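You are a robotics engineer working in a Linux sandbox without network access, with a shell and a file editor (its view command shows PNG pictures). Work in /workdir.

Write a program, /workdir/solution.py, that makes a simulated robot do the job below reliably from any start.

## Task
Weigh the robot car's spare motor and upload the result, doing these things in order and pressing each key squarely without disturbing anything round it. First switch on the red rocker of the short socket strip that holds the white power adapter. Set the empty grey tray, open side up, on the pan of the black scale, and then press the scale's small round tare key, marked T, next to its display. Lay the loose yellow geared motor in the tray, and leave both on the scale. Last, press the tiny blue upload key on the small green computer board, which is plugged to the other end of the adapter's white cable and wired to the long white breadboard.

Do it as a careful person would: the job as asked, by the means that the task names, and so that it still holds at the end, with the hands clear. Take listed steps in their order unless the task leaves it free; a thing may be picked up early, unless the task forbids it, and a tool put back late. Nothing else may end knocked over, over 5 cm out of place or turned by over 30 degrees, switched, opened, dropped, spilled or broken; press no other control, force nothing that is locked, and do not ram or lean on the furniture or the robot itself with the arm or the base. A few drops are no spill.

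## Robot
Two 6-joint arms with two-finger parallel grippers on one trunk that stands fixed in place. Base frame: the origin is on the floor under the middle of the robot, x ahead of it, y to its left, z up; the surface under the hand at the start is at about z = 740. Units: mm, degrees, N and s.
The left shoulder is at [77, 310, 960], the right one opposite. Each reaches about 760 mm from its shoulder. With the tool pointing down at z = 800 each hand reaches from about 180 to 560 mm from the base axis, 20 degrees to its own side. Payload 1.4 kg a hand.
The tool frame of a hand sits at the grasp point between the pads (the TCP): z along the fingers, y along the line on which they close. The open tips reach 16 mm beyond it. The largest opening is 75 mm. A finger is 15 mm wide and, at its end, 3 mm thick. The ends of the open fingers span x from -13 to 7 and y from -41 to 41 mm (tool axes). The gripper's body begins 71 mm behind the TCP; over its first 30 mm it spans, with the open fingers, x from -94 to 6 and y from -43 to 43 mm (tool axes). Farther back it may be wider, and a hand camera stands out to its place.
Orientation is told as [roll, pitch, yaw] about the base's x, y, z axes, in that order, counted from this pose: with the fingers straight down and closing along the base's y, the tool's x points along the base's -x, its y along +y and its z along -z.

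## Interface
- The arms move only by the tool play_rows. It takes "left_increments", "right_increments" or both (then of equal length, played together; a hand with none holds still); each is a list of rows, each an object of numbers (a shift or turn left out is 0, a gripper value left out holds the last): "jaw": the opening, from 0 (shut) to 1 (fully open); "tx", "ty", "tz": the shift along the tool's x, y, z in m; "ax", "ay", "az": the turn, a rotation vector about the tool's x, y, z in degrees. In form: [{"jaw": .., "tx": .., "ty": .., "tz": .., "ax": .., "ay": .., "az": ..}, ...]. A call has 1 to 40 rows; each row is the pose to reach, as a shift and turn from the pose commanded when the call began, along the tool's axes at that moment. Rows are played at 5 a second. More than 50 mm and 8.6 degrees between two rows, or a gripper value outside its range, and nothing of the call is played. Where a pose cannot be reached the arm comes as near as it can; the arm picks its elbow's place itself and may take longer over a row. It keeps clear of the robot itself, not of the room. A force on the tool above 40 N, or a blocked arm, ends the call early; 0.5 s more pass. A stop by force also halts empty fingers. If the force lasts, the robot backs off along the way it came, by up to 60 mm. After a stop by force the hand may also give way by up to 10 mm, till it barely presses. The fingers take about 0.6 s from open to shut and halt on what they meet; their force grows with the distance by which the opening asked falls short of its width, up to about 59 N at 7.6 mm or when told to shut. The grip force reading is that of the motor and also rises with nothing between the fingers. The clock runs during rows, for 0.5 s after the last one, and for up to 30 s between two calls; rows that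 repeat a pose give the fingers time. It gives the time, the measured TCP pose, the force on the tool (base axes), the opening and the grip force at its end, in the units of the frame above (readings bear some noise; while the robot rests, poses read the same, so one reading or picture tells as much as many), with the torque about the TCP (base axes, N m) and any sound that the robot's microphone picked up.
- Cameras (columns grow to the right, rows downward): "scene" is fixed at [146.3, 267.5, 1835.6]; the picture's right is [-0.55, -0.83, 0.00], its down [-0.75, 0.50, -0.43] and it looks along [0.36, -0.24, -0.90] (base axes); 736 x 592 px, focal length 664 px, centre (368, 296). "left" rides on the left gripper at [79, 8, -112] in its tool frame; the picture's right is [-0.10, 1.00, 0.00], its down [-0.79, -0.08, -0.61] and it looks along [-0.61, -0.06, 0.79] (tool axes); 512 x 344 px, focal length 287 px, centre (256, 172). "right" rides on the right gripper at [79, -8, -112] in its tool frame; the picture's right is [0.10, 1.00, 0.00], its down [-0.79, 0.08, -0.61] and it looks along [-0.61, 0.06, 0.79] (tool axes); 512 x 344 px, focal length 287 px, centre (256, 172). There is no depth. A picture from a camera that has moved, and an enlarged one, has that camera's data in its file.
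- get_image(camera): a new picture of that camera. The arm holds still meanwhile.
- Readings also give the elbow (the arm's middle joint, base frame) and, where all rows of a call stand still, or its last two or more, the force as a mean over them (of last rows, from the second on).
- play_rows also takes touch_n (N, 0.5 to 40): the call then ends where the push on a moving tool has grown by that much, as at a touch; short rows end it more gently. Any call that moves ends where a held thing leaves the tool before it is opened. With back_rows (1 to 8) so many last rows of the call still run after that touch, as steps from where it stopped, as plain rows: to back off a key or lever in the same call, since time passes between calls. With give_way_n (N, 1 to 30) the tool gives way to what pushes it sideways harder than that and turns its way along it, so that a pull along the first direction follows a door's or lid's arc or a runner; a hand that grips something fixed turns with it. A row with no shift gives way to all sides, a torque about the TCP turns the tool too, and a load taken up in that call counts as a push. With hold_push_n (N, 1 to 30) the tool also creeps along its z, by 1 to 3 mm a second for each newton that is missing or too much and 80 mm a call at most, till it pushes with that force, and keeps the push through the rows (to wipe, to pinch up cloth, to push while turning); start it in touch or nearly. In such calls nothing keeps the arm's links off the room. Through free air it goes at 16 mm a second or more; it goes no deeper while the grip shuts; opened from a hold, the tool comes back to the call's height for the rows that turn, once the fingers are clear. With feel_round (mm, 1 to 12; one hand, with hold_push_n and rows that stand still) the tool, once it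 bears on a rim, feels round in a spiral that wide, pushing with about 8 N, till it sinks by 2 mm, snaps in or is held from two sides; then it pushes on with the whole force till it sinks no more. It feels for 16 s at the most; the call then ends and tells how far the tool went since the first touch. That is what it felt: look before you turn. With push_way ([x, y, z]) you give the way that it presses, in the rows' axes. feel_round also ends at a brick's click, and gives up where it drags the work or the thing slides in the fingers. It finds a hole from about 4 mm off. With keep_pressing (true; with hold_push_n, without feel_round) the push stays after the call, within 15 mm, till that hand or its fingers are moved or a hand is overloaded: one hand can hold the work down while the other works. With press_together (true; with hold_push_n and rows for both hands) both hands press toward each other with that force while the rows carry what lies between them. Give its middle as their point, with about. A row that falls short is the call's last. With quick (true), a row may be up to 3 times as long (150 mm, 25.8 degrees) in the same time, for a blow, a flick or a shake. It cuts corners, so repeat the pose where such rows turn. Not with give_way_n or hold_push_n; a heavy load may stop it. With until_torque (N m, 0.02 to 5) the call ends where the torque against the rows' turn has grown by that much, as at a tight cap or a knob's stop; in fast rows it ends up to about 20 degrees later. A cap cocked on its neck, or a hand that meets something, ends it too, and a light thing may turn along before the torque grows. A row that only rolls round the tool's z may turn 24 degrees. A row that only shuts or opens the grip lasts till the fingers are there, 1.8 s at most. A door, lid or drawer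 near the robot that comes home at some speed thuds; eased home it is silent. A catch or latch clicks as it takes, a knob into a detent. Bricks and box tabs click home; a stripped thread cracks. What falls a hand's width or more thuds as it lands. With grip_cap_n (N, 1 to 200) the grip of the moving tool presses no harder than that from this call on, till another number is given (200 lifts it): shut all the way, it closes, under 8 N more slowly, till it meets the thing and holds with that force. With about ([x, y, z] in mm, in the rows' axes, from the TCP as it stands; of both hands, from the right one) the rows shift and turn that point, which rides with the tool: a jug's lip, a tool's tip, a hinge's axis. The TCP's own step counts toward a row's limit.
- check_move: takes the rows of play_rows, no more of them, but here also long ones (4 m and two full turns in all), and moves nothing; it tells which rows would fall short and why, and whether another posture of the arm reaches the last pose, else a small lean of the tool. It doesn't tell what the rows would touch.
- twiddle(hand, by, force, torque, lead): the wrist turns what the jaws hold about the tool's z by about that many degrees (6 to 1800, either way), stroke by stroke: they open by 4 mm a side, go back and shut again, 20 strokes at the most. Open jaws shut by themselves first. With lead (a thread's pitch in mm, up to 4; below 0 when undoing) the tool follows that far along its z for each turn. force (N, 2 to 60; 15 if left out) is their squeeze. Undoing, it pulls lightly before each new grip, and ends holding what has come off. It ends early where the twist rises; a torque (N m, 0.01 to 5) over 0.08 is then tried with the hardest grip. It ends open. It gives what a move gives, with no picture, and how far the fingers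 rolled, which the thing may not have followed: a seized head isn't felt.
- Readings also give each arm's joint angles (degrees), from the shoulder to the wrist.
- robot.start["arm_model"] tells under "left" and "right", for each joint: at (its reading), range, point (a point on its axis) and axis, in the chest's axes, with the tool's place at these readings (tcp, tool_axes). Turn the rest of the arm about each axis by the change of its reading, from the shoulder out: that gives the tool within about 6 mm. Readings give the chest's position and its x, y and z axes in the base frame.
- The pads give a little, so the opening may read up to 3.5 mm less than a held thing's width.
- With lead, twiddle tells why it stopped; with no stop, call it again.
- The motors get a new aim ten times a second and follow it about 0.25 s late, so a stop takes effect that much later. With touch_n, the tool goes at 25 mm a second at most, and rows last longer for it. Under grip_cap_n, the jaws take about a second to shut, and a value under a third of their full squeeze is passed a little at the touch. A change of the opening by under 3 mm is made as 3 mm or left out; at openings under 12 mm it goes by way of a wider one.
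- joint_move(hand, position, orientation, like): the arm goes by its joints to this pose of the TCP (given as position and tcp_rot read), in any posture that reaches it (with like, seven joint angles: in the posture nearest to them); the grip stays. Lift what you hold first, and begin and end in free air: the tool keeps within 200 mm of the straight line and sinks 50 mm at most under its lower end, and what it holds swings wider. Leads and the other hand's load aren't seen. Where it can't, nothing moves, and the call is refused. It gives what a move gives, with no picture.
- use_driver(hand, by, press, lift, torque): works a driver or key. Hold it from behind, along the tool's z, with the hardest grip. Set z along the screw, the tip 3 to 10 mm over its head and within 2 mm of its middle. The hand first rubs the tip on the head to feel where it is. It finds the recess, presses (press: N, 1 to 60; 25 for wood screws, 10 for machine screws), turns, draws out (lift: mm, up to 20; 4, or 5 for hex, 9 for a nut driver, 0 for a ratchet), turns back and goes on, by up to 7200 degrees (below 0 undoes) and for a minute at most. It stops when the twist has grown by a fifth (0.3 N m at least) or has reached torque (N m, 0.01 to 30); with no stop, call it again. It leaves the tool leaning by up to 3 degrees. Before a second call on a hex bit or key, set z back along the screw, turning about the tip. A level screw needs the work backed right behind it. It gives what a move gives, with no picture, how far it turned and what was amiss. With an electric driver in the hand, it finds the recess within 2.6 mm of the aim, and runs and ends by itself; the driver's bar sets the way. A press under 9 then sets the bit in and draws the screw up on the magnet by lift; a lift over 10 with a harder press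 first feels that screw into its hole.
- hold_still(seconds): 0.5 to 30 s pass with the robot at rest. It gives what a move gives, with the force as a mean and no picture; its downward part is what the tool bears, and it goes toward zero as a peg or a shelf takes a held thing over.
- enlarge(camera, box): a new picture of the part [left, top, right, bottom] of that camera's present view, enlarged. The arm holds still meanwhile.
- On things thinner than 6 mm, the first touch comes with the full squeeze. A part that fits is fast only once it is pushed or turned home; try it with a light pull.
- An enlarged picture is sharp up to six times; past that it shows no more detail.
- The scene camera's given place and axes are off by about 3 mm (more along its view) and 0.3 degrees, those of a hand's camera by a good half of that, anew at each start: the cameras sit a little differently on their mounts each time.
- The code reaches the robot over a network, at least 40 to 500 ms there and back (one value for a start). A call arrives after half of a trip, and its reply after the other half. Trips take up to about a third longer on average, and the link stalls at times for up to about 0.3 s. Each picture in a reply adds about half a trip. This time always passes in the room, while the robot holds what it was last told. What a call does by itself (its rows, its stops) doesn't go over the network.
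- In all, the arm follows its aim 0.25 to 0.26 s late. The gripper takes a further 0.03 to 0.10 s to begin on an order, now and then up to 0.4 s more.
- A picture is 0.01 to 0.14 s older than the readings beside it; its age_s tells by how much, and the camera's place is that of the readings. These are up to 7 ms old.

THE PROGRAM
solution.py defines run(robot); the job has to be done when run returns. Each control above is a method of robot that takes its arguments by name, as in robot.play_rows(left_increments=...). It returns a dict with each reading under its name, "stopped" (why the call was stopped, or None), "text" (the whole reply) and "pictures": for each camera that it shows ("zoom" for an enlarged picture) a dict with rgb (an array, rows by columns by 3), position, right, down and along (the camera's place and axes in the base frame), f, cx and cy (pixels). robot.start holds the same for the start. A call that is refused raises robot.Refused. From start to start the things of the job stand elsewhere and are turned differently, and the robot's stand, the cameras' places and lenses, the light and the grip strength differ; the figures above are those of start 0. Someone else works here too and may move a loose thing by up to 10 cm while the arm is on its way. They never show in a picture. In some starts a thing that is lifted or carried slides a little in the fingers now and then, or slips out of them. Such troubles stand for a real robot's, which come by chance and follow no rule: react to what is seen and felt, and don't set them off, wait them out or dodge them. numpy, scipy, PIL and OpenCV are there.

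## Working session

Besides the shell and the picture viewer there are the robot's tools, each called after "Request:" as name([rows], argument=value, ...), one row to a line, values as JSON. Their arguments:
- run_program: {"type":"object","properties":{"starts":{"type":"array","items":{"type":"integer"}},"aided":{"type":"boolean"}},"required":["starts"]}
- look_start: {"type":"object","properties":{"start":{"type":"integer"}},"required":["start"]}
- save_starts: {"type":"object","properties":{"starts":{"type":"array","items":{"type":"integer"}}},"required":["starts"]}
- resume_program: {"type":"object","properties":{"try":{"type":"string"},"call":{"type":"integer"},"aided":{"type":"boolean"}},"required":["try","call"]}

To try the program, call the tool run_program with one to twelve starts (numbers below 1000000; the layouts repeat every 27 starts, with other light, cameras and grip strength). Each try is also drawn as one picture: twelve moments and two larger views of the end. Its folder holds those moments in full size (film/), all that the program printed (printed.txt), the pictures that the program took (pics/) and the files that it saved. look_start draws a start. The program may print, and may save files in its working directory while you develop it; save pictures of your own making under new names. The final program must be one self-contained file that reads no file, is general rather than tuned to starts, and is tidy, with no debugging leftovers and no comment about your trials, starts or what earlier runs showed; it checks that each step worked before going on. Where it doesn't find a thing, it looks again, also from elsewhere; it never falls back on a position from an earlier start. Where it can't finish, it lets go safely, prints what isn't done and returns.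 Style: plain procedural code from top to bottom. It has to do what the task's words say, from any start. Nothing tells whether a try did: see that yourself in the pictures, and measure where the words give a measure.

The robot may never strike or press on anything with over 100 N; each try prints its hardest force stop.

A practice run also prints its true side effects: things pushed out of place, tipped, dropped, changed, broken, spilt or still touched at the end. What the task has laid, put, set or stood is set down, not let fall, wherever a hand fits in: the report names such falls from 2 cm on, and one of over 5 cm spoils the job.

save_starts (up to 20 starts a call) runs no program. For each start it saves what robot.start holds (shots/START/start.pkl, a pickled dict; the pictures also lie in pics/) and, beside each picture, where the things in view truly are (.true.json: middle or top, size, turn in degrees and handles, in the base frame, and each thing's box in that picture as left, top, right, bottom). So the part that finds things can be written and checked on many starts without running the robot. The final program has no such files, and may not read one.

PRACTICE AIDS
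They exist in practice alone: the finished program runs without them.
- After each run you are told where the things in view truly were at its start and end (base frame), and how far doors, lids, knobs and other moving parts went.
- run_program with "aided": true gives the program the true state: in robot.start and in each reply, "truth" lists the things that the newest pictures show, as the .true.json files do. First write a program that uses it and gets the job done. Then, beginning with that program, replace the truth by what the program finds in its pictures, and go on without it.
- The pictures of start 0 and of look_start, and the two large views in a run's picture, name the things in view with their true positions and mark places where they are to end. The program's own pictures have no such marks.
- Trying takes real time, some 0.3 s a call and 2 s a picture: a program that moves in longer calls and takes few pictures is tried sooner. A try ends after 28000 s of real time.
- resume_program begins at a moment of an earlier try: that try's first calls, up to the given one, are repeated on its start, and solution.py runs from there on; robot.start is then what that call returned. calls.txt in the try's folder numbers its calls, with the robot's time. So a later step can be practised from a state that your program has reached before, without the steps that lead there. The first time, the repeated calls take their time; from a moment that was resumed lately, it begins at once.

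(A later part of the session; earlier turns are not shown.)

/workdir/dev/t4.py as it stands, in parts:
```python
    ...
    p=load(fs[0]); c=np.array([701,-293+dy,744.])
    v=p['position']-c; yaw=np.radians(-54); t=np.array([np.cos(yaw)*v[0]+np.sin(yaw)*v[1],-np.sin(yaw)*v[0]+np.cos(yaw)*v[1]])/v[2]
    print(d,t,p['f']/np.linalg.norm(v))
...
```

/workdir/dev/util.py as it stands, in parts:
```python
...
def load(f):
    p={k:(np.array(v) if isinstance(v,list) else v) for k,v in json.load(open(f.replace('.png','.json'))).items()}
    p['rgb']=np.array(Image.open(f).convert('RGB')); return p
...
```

View /workdir/dev/a.png

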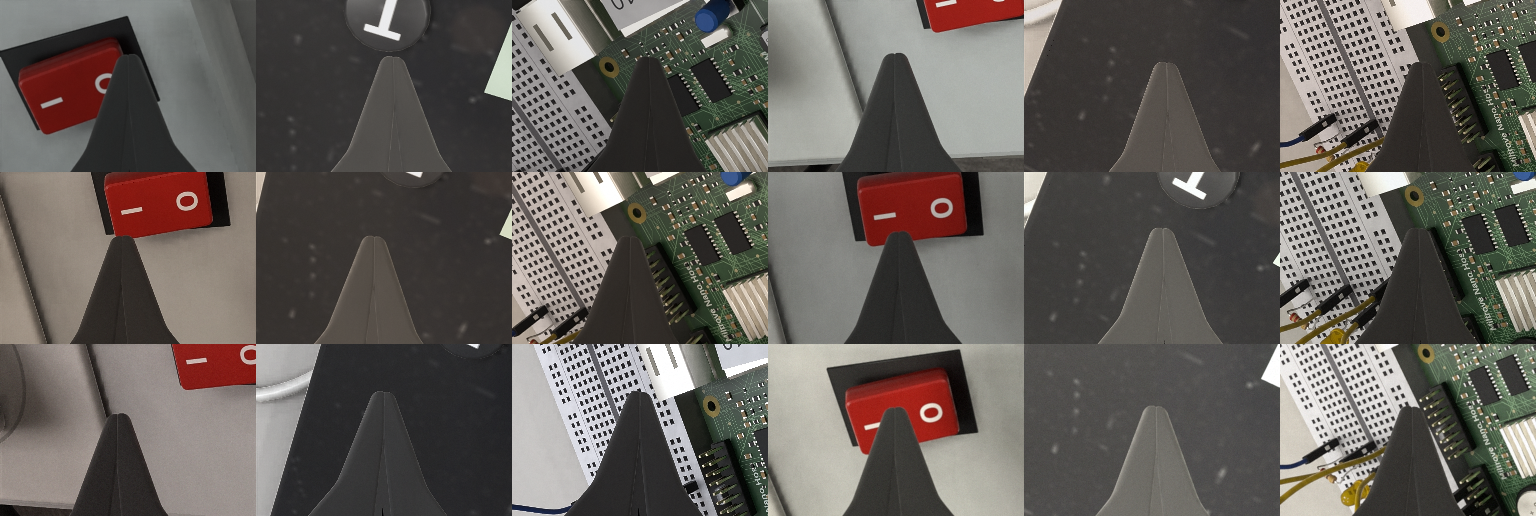

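```bash
mkdir -p /workdir/src; cd /workdir; cat > src/a_head.py <<'E'
"""Weigh the spare motor and upload the result.

The scene camera finds the things.  The arms' readings are off by a centimetre and some degrees, so
before each press, grasp or set-down the hand's own camera fits the known shape of the target and the
last move is made relative to that.  Lengths are in mm, angles in degrees, forces in N.
A frame is a pair (origin, axes); the axes are the columns of a rotation matrix.
"""
import cv2
import numpy as np
from scipy import ndimage
from scipy.optimize import least_squares
from scipy.spatial.transform import Rotation

UP = np.array([0.0, 0.0, 1.0])
TABLE_Z = 740.0

# The things, each in its own frame.
BEZEL = np.array([27.0, 19.0])              # black surround of the rocker; x points to the I mark
BEZEL_Z = TABLE_Z + 42
ROCKER_SPOT = np.array([6.0, 0.0, 6.0])     # where the raised I end is pressed
DISPLAY = np.array([60.0, 24.0])            # the scale's frame sits on its display; y points to the pan
SCALE_Z = TABLE_Z + 18
PAN = np.array([0.0, 104.0, 0.0])
TARE_KEY = np.array([55.0, 0.0, 3.0])
TRAY = np.array([150.0, 110.0, 22.0])       # the frame sits in the middle of its underside
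GEARBOX = np.array([36.0, 18.5, 22.0])      # the motor's frame sits under its middle; x points to the gearbox
GEARBOX_X, NECK_X = 13.5, -16.0
BOARD_Z = TABLE_Z + 4
RINGS = np.array([[0.0, 0.0, 0.0], [-60.0, 0.3, 0.0], [0.0, 47.8, 0.0], [-59.6, 46.8, 0.0]])
UPLOAD_KEY = np.array([0.5, 9.2, 11.2])     # top of the blue key, from the nearest gold ring


E
cat > src/b_geom.py <<'E'
# ---------------------------------------------------------------- geometry

def unit(vector):
    return np.asarray(vector, float) / np.linalg.norm(vector)


def turn(axis, angle):
    return Rotation.from_rotvec(unit(axis) * np.radians(angle)).as_matrix()


def bearing(vector):
    return np.degrees(np.arctan2(vector[1], vector[0]))


def wrap(angle, period=360.0):
    return (angle + period / 2) % period - period / 2


def upright(x, y, z, yaw):
    return np.array([x, y, z], float), turn(UP, yaw)


def from_frame(frame, points):
    return frame[0] + np.asarray(points, float) @ frame[1].T


def into_frame(frame, points):
    return (np.asarray(points, float) - frame[0]) @ frame[1]


def outline(size, corner, count):
    """Points on the straight parts of a rectangle's sides, and the outward direction at each."""
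    points, outward = [], []
    for axis in (0, 1):
        for sign in (-1, 1):
            side = np.zeros((count, 3))
            side[:, axis] = sign * size[axis] / 2
            side[:, 1 - axis] = np.linspace(-1, 1, count) * (size[1 - axis] / 2 - corner)
            points.append(side)
            outward.append(np.tile(sign * np.eye(3)[axis], (count, 1)))
    return np.vstack(points), np.vstack(outward)


def silhouette(points, outward, height, eye):
    """The outline of a box seen from eye: the foot of the walls that face it, the top of the others."""
    facing = ((eye - points) * outward).sum(1) > 0
    return points + np.outer(np.where(facing, 0.5, height - 0.5), UP)


# ---------------------------------------------------------------- pictures

def project(pic, points):
    offset = np.asarray(points, float) - pic['position']
    depth = np.maximum(offset @ pic['along'], 1.0)
    return np.stack([pic['cx'] + pic['f'] * (offset @ pic['right']) / depth,
                     pic['cy'] + pic['f'] * (offset @ pic['down']) / depth], -1)


def pixel_ray(pic, pixel):
    return unit(pic['along'] * pic['f'] + pic['right'] * (pixel[0] - pic['cx']) + pic['down'] * (pixel[1] - pic['cy']))


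def sample(image, pixels):
    pixels = (pixels - 0.5).astype(np.float32)
    return cv2.remap(image, pixels[..., 0], pixels[..., 1], cv2.INTER_LINEAR, borderMode=cv2.BORDER_REPLICATE)


def in_view(pic, pixels):
    """Which pixels lie inside the picture and clear of the camera's own hand."""
    height, width = pic['rgb'].shape[:2]
    seen = (pixels[..., 0] > 1) & (pixels[..., 0] < width - 1) & (pixels[..., 1] > 1) & (pixels[..., 1] < height - 1)
    if 'opening' in pic:
        aside = np.abs(pixels[..., 0] - pic['cx']) / pic['f'] - pic['opening'] / 302
        below = (pixels[..., 1] - pic['cy']) / pic['f'] + 0.15
        spread = 0.6 + pic['opening'] / 85
        seen &= (below < 0.4) & ~((below > 0) & (aside > -0.035) & (aside < 0.03 + spread * below))
    return seen


def top_view(pic, frame, half, step):
    """The picture redrawn on the xy plane of a frame: colours, the place of each cell, and which are seen."""
    xs, ys = (np.arange(-h, h + step / 2, step) for h in np.broadcast_to(half, 2))
    places = from_frame(frame, np.stack(np.meshgrid(xs, ys, [0.0], indexing='ij'), -1)[:, :, 0])
    pixels = project(pic, places)
    shrink = step * pic['f'] / np.linalg.norm(frame[0] - pic['position'])
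    colour = cv2.GaussianBlur(pic['colour'], (0, 0), max(0.4, 0.4 * shrink))
    return sample(colour, pixels), places, in_view(pic, pixels)


def table_level(colour, seen):
    grey = colour[..., 1][seen]
    return np.median(grey[grey >= np.percentile(grey, 65)])


def redness(colour):
    return (colour[..., 0] - colour[..., 1:].max(-1)) / (colour[..., 0] + 20)


def yellowness(colour):
    return (colour[..., :2].min(-1) - colour[..., 2]) / (colour[..., :2].max(-1) + 20)


def greenness(colour):
    return (2 * colour[..., 1] - colour[..., 0] - colour[..., 2]) / (colour[..., 1] + 20)


def blueness(colour):
    return (colour[..., 2] - colour[..., 0]) / (colour[..., 2] + 20)


def blobs(mask, places, least, most):
    """The patches of a top view with an area between two bounds: (frame along the long side, length, width, cells)."""
    step = np.linalg.norm(places[1, 0] - places[0, 0])
    labels, count = ndimage.label(mask, np.ones((3, 3)))
    areas = np.bincount(labels.ravel()) * step ** 2
    found = []
    for label in range(1, count + 1):
        if least <= areas[label] <= most:
            cells = labels == label
            (x, y), (length, width), yaw = cv2.minAreaRect(places[cells][:, :2].astype(np.float32))
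            if width > length:
                length, width, yaw = width, length, yaw + 90
            found.append((upright(x, y, places[0, 0, 2], yaw), length + step, width + step, cells))
    return found


def colour_at(pic, frame, points):
    return sample(pic['colour'], project(pic, from_frame(frame, points))[None])[0]


def fit_frame(pic, frame, points, pixels, normals, noise, slack):
    """Move a frame till its points fall on the pixels, measured along the normals.

    slack is how far its height (mm) and its lean (degrees) are expected to differ from pic['level'].
    Returns the frame and each point's misfit in mm.
    """
    scale = np.linalg.norm(frame[0] - pic['position']) / pic['f']
    height, level = slack[2], pic.get('level', UP)

    def moved(x):
        return frame[0] + x[:3], Rotation.from_rotvec(np.radians(x[3:])).as_matrix() @ frame[1]

    def misfit(x):
        return ((project(pic, from_frame(moved(x), points)) - pixels) * normals).sum(1) * scale

    def cost(x):
        origin, axes = moved(x)
        error = misfit(x) / noise
        return np.r_[np.sign(error) * np.sqrt(np.log1p(error ** 2)) * min(1.0, 4 / len(error) ** 0.5),
                     (origin[2] - height) / slack[0], np.degrees(axes[:2, 2] - level[:2]) / slack[1]]

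    best = least_squares(cost, np.zeros(6), diff_step=None, x_scale=1.0, method='lm').x
    return moved(best), misfit(best)


def fit_edges(pic, image, frame, model, reaches, height):
    """Fit a frame to the edges at which an image falls off outward; model(eye) gives the points and directions.

    Returns the frame and the share of each call's points that are seen and lie on such an edge.
    """
    slack = (12.0, 3.0, height) if 'opening' in pic else (0.1, 0.1, height)
    scale = np.linalg.norm(frame[0] - pic['position']) / pic['f']
    for reach in reaches:
        points, outward = model(into_frame(frame, pic['position']))
        steps = np.linspace(-1.3, 1.3, 53) * reach
        pixels = project(pic, from_frame(frame, points[:, None] + steps[:, None] * outward[:, None]))
        blur = max(1.0, 0.8 * scale / (steps[1] - steps[0]))
        fall = -ndimage.gaussian_filter1d(sample(image, pixels), blur, axis=1, order=1, mode='nearest')
        peak = fall[:, 6:-6].argmax(1) + 6
        rows = np.arange(len(points))
        before, top, after = fall[rows, peak - 1], fall[rows, peak], fall[rows, peak + 1]
        shift = np.clip(0.5 * (after - before) / np.maximum(2 * top - before - after, 1e-9), -0.5, 0.5)
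        found = pixels[rows, peak] + shift[:, None] * (pixels[rows, peak + 1] - pixels[rows, peak])
        seen = in_view(pic, pixels[:, 6:-6]).all(1)
        if seen.sum() < 12:
            return frame, np.zeros(len(points), bool)
        good = seen & (top > 0.25 * np.percentile(top[seen], 80)) & (top >= np.maximum(before, after))
        if good.sum() < 12:
            return frame, good & False
        tangent = project(pic, from_frame(frame, points + np.cross(UP, outward))) - pixels[:, 26]
        normals = tangent[:, ::-1] * [1, -1] / np.linalg.norm(tangent, axis=1)[:, None]
        frame, misfit = fit_frame(pic, frame, points[good], found[good], normals[good], reach / 5, slack)
    good[good] = np.abs(misfit) < reaches[-1] / 3
    return frame, good


E
cat > src/c_find.py <<'E'
# ---------------------------------------------------------------- finding the things in a picture

def rocker_candidates(pic, centre, half):
    """Small red patches on a light housing."""
    colour, places, seen = top_view(pic, upright(*centre[:2], BEZEL_Z + 4, 0), half, max(half) / 350)
    light = 0.55 * table_level(colour, seen)
    found = []
    for frame, length, width, _ in blobs(ndimage.binary_closing(redness(colour) > 0.25) & seen, places, 120, 600):
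        round_it = colour_at(pic, frame, outline(BEZEL + 16, 0, 10)[0])
        share = np.mean((round_it[:, 1] > light) & (redness(round_it) < 0.1))
        if 14 < length < 31 and 8 < width < 26 and share > 0.6:
            found.append((share, frame))
    return [frame for _, frame in sorted(found, key=lambda item: -item[0])]


def fit_rocker(pic, near):
    """The bezel's frame and whether the I end is down, from a close picture."""
    colour, places, seen = top_view(pic, upright(*near[:2], BEZEL_Z, 0), 35, 0.2)
    red = redness(colour) > 0.3
    body = ndimage.binary_opening(seen & (red | (colour[..., 1] < 0.45 * table_level(colour, seen))), iterations=4)
    for frame, _, _, cells in blobs(ndimage.binary_fill_holes(body), places, 300, 1000):
        if red[cells].mean() < 0.2:
            continue
        frame, good = fit_edges(pic, -pic['colour'].max(-1), frame, lambda eye: outline(BEZEL, 0.5, 30),
                                (3.0, 2.0, 1.0, 0.6), BEZEL_Z)
        sides = np.sort(good.reshape(4, -1).mean(1))
        if sides[0] < 0.06 or sides[2] < 0.6:
            continue
        face = (from_frame(frame, 4.8 * UP), frame[1])
        colour, places, seen = top_view(pic, face, (8.8, 4.6), 0.1)
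        spots = into_frame(face, places)
        marks = [spots[seen & (redness(colour) < 0.2) & (colour[..., 1] > 1.5 * np.median(colour[..., 1]))
                       & (spots[..., 0] * end > 1)] for end in (1, -1)]
        if min(len(mark) for mark in marks) < 150:
            continue
        bar, ring = sorted(marks, key=lambda mark: mark[:, 1].std())
        eye = into_frame(face, pic['position'])
        bar_is_down = (bar[:, 1].mean() - ring[:, 1].mean()) * eye[1] > 0
        return (frame[0], frame[1] @ turn(UP, 0 if bar[0, 0] > 0 else 180)), bar_is_down
    return None, None


def display_glow(colour):
    """High on the scale's pale green display, low on its black glass even where that shines."""
    return colour[..., 1] + 5 * (2 * colour[..., 1] - colour[..., 0] - colour[..., 2])


def fit_scale(pic, centre, half):
    """The scale's frame, from its display and the dark pan on one side of it."""
    colour, places, seen = top_view(pic, upright(*centre[:2], SCALE_Z, 0), half, max(half) / 350)
    level = table_level(colour, seen)
    pale = seen & (greenness(colour) > 0.075) & (colour[..., 1] > 0.55 * level)
    pale = ndimage.binary_fill_holes(ndimage.binary_closing(pale, iterations=2))
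    for frame, length, width, cells in blobs(ndimage.binary_opening(pale, iterations=2), places, 800, 2200):
        if not (48 < length < 76 and 18 < width < 36):
            continue
        beside = np.c_[np.linspace(-60, 60, 25), np.full(25, 34.0), np.zeros(25)]
        ahead, behind = (colour_at(pic, frame, beside * [1, side, 1])[:, 1] for side in (1, -1))
        if np.percentile(ahead, 30) > np.percentile(behind, 30):
            frame = (frame[0], frame[1] @ turn(UP, 180))
        size = 2 * int(3 * pic['f'] / np.linalg.norm(frame[0] - pic['position'])) + 1
        glow = cv2.morphologyEx(display_glow(pic['colour']), cv2.MORPH_CLOSE, np.ones((size, size), np.uint8))
        last = 1.0 if 'opening' in pic else 2.5
        frame, good = fit_edges(pic, glow, frame, lambda eye: outline(DISPLAY, 2, 20), (5.0, 2.5, last), SCALE_Z)
        if good.mean() > 0.6:
            return frame
    return None


def match_tray(pic, centre, half, foot):
    """The best place for a mid-grey rectangle of the tray's size, and how well it fits (1 at best)."""
    step = 2.5
    colour, places, seen = top_view(pic, upright(*centre[:2], foot + 14, 0), half, step)
    grey = colour[..., 1] / table_level(colour, seen)
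    like = (seen & (grey > 0.3) & (grey < 0.76) & (np.abs(redness(colour) + 0.06) < 0.08)).astype(np.float32)
    spots = np.stack(np.meshgrid(*[np.arange(-44, 45) * step] * 2, [0.0], indexing='ij'), -1)[:, :, 0]
    best = (0.0, None)
    for yaw in np.arange(0, 180, 3.0):
        beyond = (np.abs(spots @ turn(UP, yaw))[..., :2] - TRAY[:2] / 2).max(-1)
        shares = []
        for part in (beyond < -3, (beyond > 3) & (beyond < 14)):
            kernel = part.astype(np.float32) / part.sum()
            hits, known = (cv2.filter2D(image, -1, kernel, borderType=cv2.BORDER_CONSTANT)
                           for image in (like, seen.astype(np.float32)))
            shares.append(hits / np.maximum(known, 0.55))
        score = shares[0] * shares[0] - shares[1]
        cell = np.unravel_index(score.argmax(), score.shape)
        if score[cell] > best[0]:
            best = (score[cell], upright(*places[cell][:2], foot, yaw))
    return best


def tray_model(eye):
    points, outward = outline(TRAY, 9, 30)
    return silhouette(points, outward, TRAY[2], eye), outward


def fit_tray(pic, frame):
    """The tray's frame, from its dark outline against the table."""
    shade = -np.log(pic['colour'][..., 1] + 10)
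    frame, good = fit_edges(pic, shade, frame, tray_model, (12.0, 7.0, 4.0, 2.5), frame[0][2])
    return frame if good.mean() > 0.4 and good.reshape(4, -1).sum(1).min() >= 3 else None


def motor_candidates(pic, centre, half):
    """Yellow patches of the gearbox's size with the dark can at one end, the freest first."""
    colour, places, seen = top_view(pic, upright(*centre[:2], TABLE_Z + 14, 0), half, max(half) / 350)
    level = table_level(colour, seen)
    yellow = ndimage.binary_opening(seen & (yellowness(colour) > 0.4), iterations=2)
    found = []
    for frame, length, width, _ in blobs(yellow, places, 550, 2000):
        if not (36 < length < 72 and 14 < width < 38 and length > 1.35 * width):
            continue
        tail = np.array([[length / 2 + x, y, 0] for x in range(2, 14) for y in (-5, 0, 5)])
        ahead, behind = (colour_at(pic, frame, tail * [side, 1, 1])[:, 1] for side in (1, -1))
        if ahead.std() + np.abs(ahead - level).mean() > behind.std() + np.abs(behind - level).mean():
            frame = (frame[0], frame[1] @ turn(UP, 180))
        frame = (from_frame(frame, [-8, 0, -14]), frame[1])
        round_it = colour_at(pic, frame, outline((92, 56), 0, 15)[0] + 5 * UP)
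        found.append((np.mean(np.abs(np.diff(round_it[:, 1])) < 0.08 * level), frame))
    return [frame for calm, frame in sorted(found, key=lambda item: -item[0]) if calm > 0.65]


def motor_model(eye):
    points, outward = outline(GEARBOX, 4, 20)
    points = silhouette(points + [GEARBOX_X, 0, 0], outward, GEARBOX[2], eye)
    points[:20] = np.c_[np.full(20, NECK_X), np.linspace(-3, 3, 20), np.full(20, GEARBOX[2] - 0.3)]
    return points, outward


def fit_motor(pic, frame):
    """The motor's frame, from the outline of its yellow part."""
    frame, good = fit_edges(pic, yellowness(pic['colour']), frame, motor_model, (8.0, 4.0, 2.0, 1.5), frame[0][2])
    return frame if good.mean() > 0.55 else None


def board_candidates(pic, centre, half):
    """Places that are rich in the green of a circuit board, the richest first."""
    step = 2.0
    colour, places, seen = top_view(pic, upright(*centre[:2], BOARD_Z + 4, 0), half, step)
    green = ndimage.gaussian_filter((seen & (greenness(colour) > 0.08)).astype(float), 18 / step)
    peaks = (green == ndimage.maximum_filter(green, int(60 / step))) & (green > 0.05)
    return list(places[peaks][np.argsort(-green[peaks])])


def fit_board(pic, near):
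    """The board's frame, from its gold mounting rings and the blue key beside one of them."""
    step = 0.2
    colour, places, seen = top_view(pic, upright(*near[:2], BOARD_Z, 0), 80, step)
    radius = np.hypot(*np.mgrid[-20:21, -20:21]) * step
    band, rest = (radius > 1.5) & (radius < 2.5), (radius < 0.9) | ((radius > 3.2) & (radius < 4))
    gold = np.clip(yellowness(colour) / 0.35, 0, 1) * (redness(colour) > -0.03) * seen
    score = cv2.filter2D(gold, -1, band / band.sum() - rest / rest.sum())
    cells = np.argwhere((score == ndimage.maximum_filter(score, 21)) & (score > 0.3))
    rings = np.array([places[tuple(cell)] for cell in cells]).reshape(-1, 3)
    blue = ndimage.binary_opening(seen & (blueness(colour) > 0.35), radius < 1.6)
    best = (0.0, None)
    for key_frame, _, _, _ in blobs(blue, places, 12, 110):
        key = project(pic, key_frame[0])
        for first in rings[np.linalg.norm(rings - key_frame[0], axis=1) < 24]:
            for other, model in ((ring, model) for ring in rings for model in RINGS[1:3]):
                stretch = np.linalg.norm(other - first) / np.linalg.norm(model)
                frame = (first, turn(UP, bearing(other - first) - bearing(model)))
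                middle = UPLOAD_KEY - 3.8 * UP
                off = np.linalg.norm(np.cross(from_frame(frame, middle) - pic['position'], pixel_ray(pic, key)))
                if not 0.8 < stretch < 1.25 or off > 4:
                    continue
                gaps = np.linalg.norm(from_frame(frame, RINGS * stretch)[:, None] - rings, axis=2)
                matched = gaps.min(1) < 9
                points = np.vstack([RINGS[matched], middle])
                pixels = np.vstack([project(pic, rings[gaps.argmin(1)[matched]]), key])
                slack = (12.0, 3.0, BOARD_Z) if 'opening' in pic else (0.1, 0.1, BOARD_Z)
                weights = np.repeat(np.r_[np.ones(matched.sum()), 0.3], 2)[:, None]
                frame, misfit = fit_frame(pic, frame, np.repeat(points, 2, 0), np.repeat(pixels, 2, 0),
                                          np.tile(np.eye(2), (len(points), 1)) * weights, 0.4, slack)
                close = np.linalg.norm(misfit.reshape(-1, 2), axis=1) < 0.6
                merit = close.sum() - np.abs(misfit).mean()
                if close[-1] and close.sum() >= (4 if 'opening' in pic else 3) and merit > best[0]:
                    best = (merit, frame)
    return best[1]


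E
cat > dev/vis.py <<'E'
import pickle,glob,json,sys
for f in ('a_head','b_geom','c_find'): exec(open(f'/workdir/src/{f}.py').read())
np.set_printoptions(precision=1,suppress=True,linewidth=220)
AREA=(np.array([535.,-70,740]),(370,530))
def white_of(p):
    p['colour']=p['rgb'].astype(np.float32)
    c,pl,seen=top_view(p,upright(450,-50,740,0),250,4); c=c[seen]; w=np.median(c[c[:,1]>=np.percentile(c[:,1],65)],0); return w/w[1]
def prep(p,w,op=None):
    p['colour']=(p['rgb']/w).astype(np.float32)
    if op is not None: p['opening']=op
    return p
def yaw(f): return bearing(f[1][:,0])
E
cat > dev/t8.py <<'E'
from vis import *
import time
for n in map(int,sys.argv[1:]):
    p=pickle.load(open(f'../shots/{n}/start.pkl','rb'))['pictures']['scene']; prep(p,white_of(p)); t0=time.time()
    T={t['name']:t for c in ('scene','right','left') for t in json.load(open(f'../shots/{n}/pics/000_{c}.true.json'))['things']}
    tare=np.array(T['kitchen scale tare button']['centre'])
    r=rocker_candidates(p,*AREA); s=fit_scale(p,*AREA); sc,tr=match_tray(p,*AREA,740); m=motor_candidates(p,*AREA); b=board_candidates(p,*AREA)
    tf=fit_tray(p,tr)
    e=lambda f,k:(f[0]-T[k]['centre'])[:2]
    print(n,'rock',len(r),r and e(r[0],'short socket rail switch'),'scale',s and ((from_frame(s,TARE_KEY)-tare)[:2],round(yaw(s),1)),'tray %.2f'%sc,e(tr,'grey recycling tray'),round(wrap(yaw(tr)-T['grey recycling tray']['yaw'],180)),tf and (e(tf,'grey recycling tray'),round(wrap(yaw(tf)-T['grey recycling tray']['yaw'],180))),
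      'mot',len(m),m and (e(m[0],'geared motor'),round(wrap(yaw(m[0])-T['geared motor']['yaw']-90))),'board',[int(np.linalg.norm((x-tare-[106,-137,0])[:2])) for x in b],'%.1f'%(time.time()-t0))
E
cd dev; python3 t8.py $(seq 0 39) | sed 's/array//g; s/np.float64//g'
```

```text
0 rock 1 [-4.3 -0.6] scale (([-3.1,  0.7]), (-0.1)) tray 0.55 [-0.5 16. ] 2 None mot 2 (([-2.3,  0.7]), 1) board [233, 352, 215, 214, 326, 16] 2.6
1 rock 1 [ 4.8 -6.7] scale (([ 4.1, -7.6]), (0.2)) tray 0.63 [-9. 11.] -1 None mot 2 (([ 3. , -7.5]), -3) board [9, 199, 205, 290, 405, 210] 2.7
2 rock 1 [ 1.  -0.6] scale (([ 2.3, -0.5]), (0.2)) tray 0.72 [-11.  15.] 1 None mot 2 (([ 3.2, -3.1]), -6) board [231, 207, 405, 214, 287, 30] 3.1
3 rock 1 [7.1 2.4] scale (([6.7, 0.6]), (-0.1)) tray 0.63 [-14.   10.5] 1 None mot 1 (([5.3, 0.8]), 2) board [203, 229, 468, 31, 207, 286] 3.4
4 rock 2 [ 4.8 -2.1] scale (([ 4.6, -3.8]), (-0.1)) tray 0.66 [-8.5 11.5] -3 None mot 1 (([ 4., -3.]), -1) board [10, 205, 203, 305, 212, 301] 3.4
5 rock 1 [7.1 2.4] scale (([7. , 2.3]), (0.1)) tray 0.80 [ -93. -621.] -72 None mot 2 (([5.6, 1.6]), 0) board [235, 203, 8, 324, 300, 334, 226] 3.4
6 rock 1 [-2.7  0.9] scale (([-4.2,  2.9]), (-0.1)) tray 0.49 [14. 14.] 3 None mot 1 (([-4.8,  3.6]), 3) board [8, 217, 236, 217, 159] 3.4
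7 rock 1 [-0.5 -4.4] scale (([ 0.6, -5.7]), (-0.2)) tray 0.66 [ 4.5 11. ] -1 None mot 2 (([ 0.3, -7.9]), 5) board [203, 234, 319, 217, 27] 3.0
8 rock 2 [-0.5  0.1] scale (([-0.3, -0.2]), (0.1)) tray 0.60 [11.5  2. ] -1 None mot 1 (([ 0.9, -0.7]), 3) board [5, 212, 386, 184, 252, 185] 3.5
9 rock 1 [ 1.1 10.6] scale (([ 0.6, 10.4]), (-0.0)) tray 0.64 [-20.5  11. ] -1 None mot 1 (([12.8,  5.1]), 176) board [212, 29, 393, 223, 192, 279] 3.5
10 rock 1 [-0.5 -2.1] scale (([-1.7, -1.5]), (-0.3)) tray 0.69 [-21.5  10.5] 1 None mot 1 (([-1.1, -0.5]), 2) board [209, 442, 216, 32, 287, 199] 3.1
11 rock 1 [ 2.6 -0.6] scale (([ 2.3, -1.7]), (-0.0)) tray 0.63 [18.5 31.5] -86 None mot 1 (([ 2.7, -2. ]), 1) board [4, 209, 201, 191] 2.8
12 rock 1 [8.6 4.7] scale None tray 0.74 [-152.  -238.5] 39 None mot 1 (([7.4, 1.8]), -3) board [13, 206, 247, 187] 2.9
13 rock 1 [-2.  -3.7] scale (([-3.1, -1.5]), (0.1)) tray 0.59 [-12.   30.5] -88 None mot 1 (([-2.9, -0.1]), -1) board [212, 3, 315, 191, 262, 183] 2.4
14 rock 1 [-6.5  4.6] scale (([-7.6,  5.1]), (-0.3)) tray 0.59 [  21. -537.] -83 None mot 2 (([-9.6,  4.6]), 5) board [218, 198, 496, 279, 199, 50] 2.8
15 rock 1 [-8.  -3.7] scale (([-7.3, -4.2]), (0.1)) tray 0.55 [4.  5.5] 1 None mot 1 (([-8.4, -5.6]), 2) board [210, 209, 435, 289, 209, 15] 2.9
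16 rock 1 [-5.  -5.2] scale (([-4.6, -4.4]), (0.2)) tray 0.62 [-13.5  34.5] -89 None mot 0 [] board [4, 211, 472, 192, 179] 2.3
17 rock 2 [1.  2.4] scale (([0.4, 4.1]), (0.0)) tray 0.64 [-148.5 -217. ] 82 None mot 1 (([0.3, 5.1]), 11) board [7, 213, 275, 396, 191, 181] 2.4
18 rock 1 [5.6 6.9] scale (([4.7, 7.2]), (-0.2)) tray 0.49 [22.  9.] -1 None mot 1 (([4. , 7.7]), 1) board [270, 13, 213, 385, 179, 177] 2.4
19 rock 1 [ 0.3 -3.7] scale (([ 0.7, -6. ]), (0.2)) tray 0.67 [13.5  3. ] 1 None mot 1 (([ 0.5, -6.5]), -3) board [299, 7, 203, 370, 205, 203] 2.8
20 rock 1 [-2.  -5.2] scale (([-2. , -6.9]), (0.2)) tray 0.56 [13.5 -2.5] 1 None mot 1 (([-3. , -9.1]), -5) board [5, 207, 479, 195, 208] 2.4
21 rock 1 [4.1 0.1] scale (([2.8, 1.5]), (-0.1)) tray 0.63 [ 1.  36.5] -90 None mot 1 (([3.7, 3.5]), 2) board [6, 210, 415, 171] 2.9
22 rock 1 [-0.5 -7.4] scale (([-1.1, -8.1]), (-0.1)) tray 0.55 [ 3.5 -9. ] -90 None mot 1 (([-2., -9.]), 2) board [237, 459, 207, 221, 297, 21] 2.8
23 rock 1 [ 2.6 -0.7] scale None tray 0.62 [-8.5 23. ] 87 None mot 1 (([ 2.3, -2.6]), 0) board [6, 205, 353, 212, 194, 284] 2.5
24 rock 2 [ 4.1 -3.7] scale (([ 4.8, -2.3]), (0.0)) tray 0.65 [21.  7.] -1 None mot 1 (([ 8.3, -3.6]), -4) board [8, 195, 205, 331, 200, 248, 290] 2.5
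25 rock 2 [-4.3  0.2] scale None tray 0.81 [-19.   9.] 2 None mot 1 (([-4.2,  1.2]), -3) board [453, 214, 218, 20, 187] 2.3
26 rock 1 [ 5.6 -0.6] scale None tray 0.69 [-9.5  0.5] 0 None mot 0 [] board [203, 231, 18, 204, 286, 432] 2.5
27 rock 1 [ 1.  -5.2] scale (([ 1.3, -6.9]), (0.2)) tray 0.57 [14.5 -4. ] 2 None mot 1 (([-0.2, -7.1]), 0) board [6, 204, 201, 349, 276, 202] 2.6
28 rock 1 [6.3 2.4] scale (([8. , 0.9]), (0.3)) tray 0.67 [-6.5 18.5] -1 None mot 1 (([7.2, 0.5]), 3) board [203, 231, 403, 217, 30] 2.9
29 rock 1 [ 0.3 -3.7] scale (([-1.1, -6.7]), (-0.1)) tray 0.64 [-11.  15.] -2 None mot 2 (([-0.1, -8.2]), -3) board [209, 305, 5, 204, 410, 342, 220] 2.6
30 rock 1 [2.6 7.7] scale (([3.6, 6.3]), (0.3)) tray 0.69 [-16.5  13. ] 1 None mot 1 (([1.9, 5.1]), -2) board [231, 12, 473, 211, 320, 223] 2.9
31 rock 1 [5.6 2.4] scale (([6.5, 2.2]), (-0.2)) tray 0.70 [-13.5  14. ] 0 None mot 2 (([6.7, 4.2]), 8) board [225, 11, 204, 302, 299, 345, 220] 3.4
32 rock 1 [-4.3 -3.7] scale (([-5., -1.]), (0.5)) tray 0.59 [ 9.5 -1. ] -6 None mot 1 (([-5.6, -3.1]), -6) board [6, 214, 335, 173, 181] 3.2
33 rock 1 [ 1.8 -0.7] scale (([3.1, 0.4]), (0.2)) tray 0.63 [19.  4.] 3 None mot 1 (([2. , 1.4]), 3) board [7, 208, 191, 228, 191, 246, 282] 2.5
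34 rock 1 [-6.5 -2.2] scale (([-8.2, -1.6]), (-0.2)) tray 0.64 [ 9.5 13.5] -1 None mot 2 (([-6.8, -2.6]), -2) board [296, 6, 199, 213, 330, 210, 140, 508, 566] 2.6
35 rock 1 [-3.5 -3.7] scale (([-3.7, -3.5]), (0.2)) tray 0.70 [-23.5   2. ] 2 None mot 1 (([-3.1, -5. ]), 8) board [206, 387, 231, 206, 34, 566] 3.2
36 rock 1 [6.3 0.9] scale (([6.5, 2. ]), (-0.0)) tray 0.60 [22.   8.5] -1 None mot 1 (([7.7, 3.4]), 0) board [10, 206, 383, 193, 186, 248, 275] 3.0
37 rock 1 [-2.  -2.9] scale (([-1.6, -2.7]), (0.7)) tray 0.62 [-21.5   8. ] 1 None mot 2 (([-0.7, -3.2]), -1) board [218, 207, 444, 302, 13, 220] 2.9
38 rock 1 [ 8.6 -8.2] scale (([  7.6, -10. ]), (-0.0)) tray 0.73 [-6.5  6.5] 1 None mot 1 (([  9.3, -12. ]), -4) board [242, 195, 191, 344, 306, 230, 21] 3.5
39 rock 1 [-0.5  0.9] scale (([-1. , -1.6]), (0.1)) tray 0.68 [-12.   16.5] 0 None mot 1 (([-0.2, -2.1]), -6) board [290, 4, 208, 197, 253, 199] 2.9
```

```bash
cd /workdir; ls -la . src dev; cat src/a_head.py src/b_geom.py
```

```text
.:
total 40
drwxr-xr-x  8 agent agent 4096 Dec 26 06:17 .
drwxr-xr-x 22 root  root  4096 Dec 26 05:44 ..
drwxr-xr-x  2 agent agent 4096 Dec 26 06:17 dev
drwxr-xr-x  2 agent agent 4096 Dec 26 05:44 pics
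drwxr-xr-x 14 agent agent 4096 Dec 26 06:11 runs
drwxr-xr-x 42 agent agent 4096 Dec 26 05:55 shots
-rw-r--r--  1 agent agent 5511 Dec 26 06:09 solution.py
drwxr-xr-x  2 agent agent 4096 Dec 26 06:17 src
drwxr-xr-x  3 agent agent 4096 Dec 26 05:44 start0

dev:
total 20252
drwxr-xr-x 2 agent agent    4096 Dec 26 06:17 .
drwxr-xr-x 8 agent agent    4096 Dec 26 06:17 ..
-rw-r--r-- 1 agent agent 1280645 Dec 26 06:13 a.png
-rw-r--r-- 1 agent agent    1480 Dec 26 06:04 e1.py
-rw-r--r-- 1 agent agent    2289 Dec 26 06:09 e2.py
-rw-r--r-- 1 agent agent    1186 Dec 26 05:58 kin.py
-rw-r--r-- 1 agent agent    3222 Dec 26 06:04 lib0.py
-rw-r--r-- 1 agent agent 3838884 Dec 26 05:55 m0.png
-rw-r--r-- 1 agent agent 3910954 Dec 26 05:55 m1.png
-rw-r--r-- 1 agent agent 3893854 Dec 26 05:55 m2.png
-rw-r--r-- 1 agent agent 3971633 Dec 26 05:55 m3.png
-rw-r--r-- 1 agent agent 3763944 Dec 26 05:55 m4.png
-rw-r--r-- 1 agent agent     545 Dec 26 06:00 mont.py
-rw-r--r-- 1 agent agent     813 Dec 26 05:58 t1.py
-rw-r--r-- 1 agent agent     382 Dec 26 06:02 t2.py
-rw-r--r-- 1 agent agent     402 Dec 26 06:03 t3.py
-rw-r--r-- 1 agent agent     486 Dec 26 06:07 t4.py
-rw-r--r-- 1 agent agent     534 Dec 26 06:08 t5.py
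-rw-r--r-- 1 agent agent     282 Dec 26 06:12 t6.py
-rw-r--r-- 1 agent agent    1379 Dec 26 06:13 t7.py
-rw-r--r-- 1 agent agent    1096 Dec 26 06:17 t8.py
-rw-r--r-- 1 agent agent    1606 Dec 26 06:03 util.py
-rw-r--r-- 1 agent agent     567 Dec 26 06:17 vis.py

src:
total 32
drwxr-xr-x 2 agent agent  4096 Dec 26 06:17 .
drwxr-xr-x 8 agent agent  4096 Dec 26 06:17 ..
-rw-r--r-- 1 agent agent  1500 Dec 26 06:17 a_head.py
-rw-r--r-- 1 agent agent  7794 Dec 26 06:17 b_geom.py
-rw-r--r-- 1 agent agent 10226 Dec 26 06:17 c_find.py
"""Weigh the spare motor and upload the result.

The scene camera finds the things.  The arms' readings are off by a centimetre and some degrees, so
before each press, grasp or set-down the hand's own camera fits the known shape of the target and the
last move is made relative to that.  Lengths are in mm, angles in degrees, forces in N.
A frame is a pair (origin, axes); the axes are the columns of a rotation matrix.
"""
import cv2
import numpy as np
from scipy import ndimage
from scipy.optimize import least_squares
from scipy.spatial.transform import Rotation

UP = np.array([0.0, 0.0, 1.0])
TABLE_Z = 740.0

# The things, each in its own frame.
BEZEL = np.array([27.0, 19.0])              # black surround of the rocker; x points to the I mark
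BEZEL_Z = TABLE_Z + 42
ROCKER_SPOT = np.array([6.0, 0.0, 6.0])     # where the raised I end is pressed
DISPLAY = np.array([60.0, 24.0])            # the scale's frame sits on its display; y points to the pan
SCALE_Z = TABLE_Z + 18
PAN = np.array([0.0, 104.0, 0.0])
TARE_KEY = np.array([55.0, 0.0, 3.0])
TRAY = np.array([150.0, 110.0, 22.0])       # the frame sits in the middle of its underside
GEARBOX = np.array([36.0, 18.5, 22.0])      # the motor's frame sits under its middle; x points to the gearbox
GEARBOX_X, NECK_X = 13.5, -16.0
BOARD_Z = TABLE_Z + 4
RINGS = np.array([[0.0, 0.0, 0.0], [-60.0, 0.3, 0.0], [0.0, 47.8, 0.0], [-59.6, 46.8, 0.0]])
UPLOAD_KEY = np.array([0.5, 9.2, 11.2])     # top of the blue key, from the nearest gold ring


# ---------------------------------------------------------------- geometry

def unit(vector):
    return np.asarray(vector, float) / np.linalg.norm(vector)


def turn(axis, angle):
    return Rotation.from_rotvec(unit(axis) * np.radians(angle)).as_matrix()


def bearing(vector):
    return np.degrees(np.arctan2(vector[1], vector[0]))


def wrap(angle, period=360.0):
    return (angle + period / 2) % period - period / 2


def upright(x, y, z, yaw):
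    return np.array([x, y, z], float), turn(UP, yaw)


def from_frame(frame, points):
    return frame[0] + np.asarray(points, float) @ frame[1].T


def into_frame(frame, points):
    return (np.asarray(points, float) - frame[0]) @ frame[1]


def outline(size, corner, count):
    """Points on the straight parts of a rectangle's sides, and the outward direction at each."""
    points, outward = [], []
    for axis in (0, 1):
        for sign in (-1, 1):
            side = np.zeros((count, 3))
            side[:, axis] = sign * size[axis] / 2
            side[:, 1 - axis] = np.linspace(-1, 1, count) * (size[1 - axis] / 2 - corner)
            points.append(side)
            outward.append(np.tile(sign * np.eye(3)[axis], (count, 1)))
    return np.vstack(points), np.vstack(outward)


def silhouette(points, outward, height, eye):
    """The outline of a box seen from eye: the foot of the walls that face it, the top of the others."""
    facing = ((eye - points) * outward).sum(1) > 0
    return points + np.outer(np.where(facing, 0.5, height - 0.5), UP)


# ---------------------------------------------------------------- pictures

def project(pic, points):
    offset = np.asarray(points, float) - pic['position']
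    depth = np.maximum(offset @ pic['along'], 1.0)
    return np.stack([pic['cx'] + pic['f'] * (offset @ pic['right']) / depth,
                     pic['cy'] + pic['f'] * (offset @ pic['down']) / depth], -1)


def pixel_ray(pic, pixel):
    return unit(pic['along'] * pic['f'] + pic['right'] * (pixel[0] - pic['cx']) + pic['down'] * (pixel[1] - pic['cy']))


def sample(image, pixels):
    pixels = (pixels - 0.5).astype(np.float32)
    return cv2.remap(image, pixels[..., 0], pixels[..., 1], cv2.INTER_LINEAR, borderMode=cv2.BORDER_REPLICATE)


def in_view(pic, pixels):
    """Which pixels lie inside the picture and clear of the camera's own hand."""
    height, width = pic['rgb'].shape[:2]
    seen = (pixels[..., 0] > 1) & (pixels[..., 0] < width - 1) & (pixels[..., 1] > 1) & (pixels[..., 1] < height - 1)
    if 'opening' in pic:
        aside = np.abs(pixels[..., 0] - pic['cx']) / pic['f'] - pic['opening'] / 302
        below = (pixels[..., 1] - pic['cy']) / pic['f'] + 0.15
        spread = 0.6 + pic['opening'] / 85
        seen &= (below < 0.4) & ~((below > 0) & (aside > -0.035) & (aside < 0.03 + spread * below))
    return seen


def top_view(pic, frame, half, step):
    """The picture redrawn on the xy plane of a frame: colours, the place of each cell, and which are seen."""
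    xs, ys = (np.arange(-h, h + step / 2, step) for h in np.broadcast_to(half, 2))
    places = from_frame(frame, np.stack(np.meshgrid(xs, ys, [0.0], indexing='ij'), -1)[:, :, 0])
    pixels = project(pic, places)
    shrink = step * pic['f'] / np.linalg.norm(frame[0] - pic['position'])
    colour = cv2.GaussianBlur(pic['colour'], (0, 0), max(0.4, 0.4 * shrink))
    return sample(colour, pixels), places, in_view(pic, pixels)


def table_level(colour, seen):
    grey = colour[..., 1][seen]
    return np.median(grey[grey >= np.percentile(grey, 65)])


def redness(colour):
    return (colour[..., 0] - colour[..., 1:].max(-1)) / (colour[..., 0] + 20)


def yellowness(colour):
    return (colour[..., :2].min(-1) - colour[..., 2]) / (colour[..., :2].max(-1) + 20)


def greenness(colour):
    return (2 * colour[..., 1] - colour[..., 0] - colour[..., 2]) / (colour[..., 1] + 20)


def blueness(colour):
    return (colour[..., 2] - colour[..., 0]) / (colour[..., 2] + 20)


def blobs(mask, places, least, most):
    """The patches of a top view with an area between two bounds: (frame along the long side, length, width, cells)."""
    step = np.linalg.norm(places[1, 0] - places[0, 0])
    labels, count = ndimage.label(mask, np.ones((3, 3)))
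    areas = np.bincount(labels.ravel()) * step ** 2
    found = []
    for label in range(1, count + 1):
        if least <= areas[label] <= most:
            cells = labels == label
            (x, y), (length, width), yaw = cv2.minAreaRect(places[cells][:, :2].astype(np.float32))
            if width > length:
                length, width, yaw = width, length, yaw + 90
            found.append((upright(x, y, places[0, 0, 2], yaw), length + step, width + step, cells))
    return found


def colour_at(pic, frame, points):
    return sample(pic['colour'], project(pic, from_frame(frame, points))[None])[0]


def fit_frame(pic, frame, points, pixels, normals, noise, slack):
    """Move a frame till its points fall on the pixels, measured along the normals.

    slack is how far its height (mm) and its lean (degrees) are expected to differ from pic['level'].
    Returns the frame and each point's misfit in mm.
    """
    scale = np.linalg.norm(frame[0] - pic['position']) / pic['f']
    height, level = slack[2], pic.get('level', UP)

    def moved(x):
        return frame[0] + x[:3], Rotation.from_rotvec(np.radians(x[3:])).as_matrix() @ frame[1]

    def misfit(x):
        return ((project(pic, from_frame(moved(x), points)) - pixels) * normals).sum(1) * scale

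    def cost(x):
        origin, axes = moved(x)
        error = misfit(x) / noise
        return np.r_[np.sign(error) * np.sqrt(np.log1p(error ** 2)) * min(1.0, 4 / len(error) ** 0.5),
                     (origin[2] - height) / slack[0], np.degrees(axes[:2, 2] - level[:2]) / slack[1]]

    best = least_squares(cost, np.zeros(6), diff_step=None, x_scale=1.0, method='lm').x
    return moved(best), misfit(best)


def fit_edges(pic, image, frame, model, reaches, height):
    """Fit a frame to the edges at which an image falls off outward; model(eye) gives the points and directions.

    Returns the frame and the share of each call's points that are seen and lie on such an edge.
    """
    slack = (12.0, 3.0, height) if 'opening' in pic else (0.1, 0.1, height)
    scale = np.linalg.norm(frame[0] - pic['position']) / pic['f']
    for reach in reaches:
        points, outward = model(into_frame(frame, pic['position']))
        steps = np.linspace(-1.3, 1.3, 53) * reach
        pixels = project(pic, from_frame(frame, points[:, None] + steps[:, None] * outward[:, None]))
        blur = max(1.0, 0.8 * scale / (steps[1] - steps[0]))
        fall = -ndimage.gaussian_filter1d(sample(image, pixels), blur, axis=1, order=1, mode='nearest')
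        peak = fall[:, 6:-6].argmax(1) + 6
        rows = np.arange(len(points))
        before, top, after = fall[rows, peak - 1], fall[rows, peak], fall[rows, peak + 1]
        shift = np.clip(0.5 * (after - before) / np.maximum(2 * top - before - after, 1e-9), -0.5, 0.5)
        found = pixels[rows, peak] + shift[:, None] * (pixels[rows, peak + 1] - pixels[rows, peak])
        seen = in_view(pic, pixels[:, 6:-6]).all(1)
        if seen.sum() < 12:
            return frame, np.zeros(len(points), bool)
        good = seen & (top > 0.25 * np.percentile(top[seen], 80)) & (top >= np.maximum(before, after))
        if good.sum() < 12:
            return frame, good & False
        tangent = project(pic, from_frame(frame, points + np.cross(UP, outward))) - pixels[:, 26]
        normals = tangent[:, ::-1] * [1, -1] / np.linalg.norm(tangent, axis=1)[:, None]
        frame, misfit = fit_frame(pic, frame, points[good], found[good], normals[good], reach / 5, slack)
    good[good] = np.abs(misfit) < reaches[-1] / 3
    return frame, good
```

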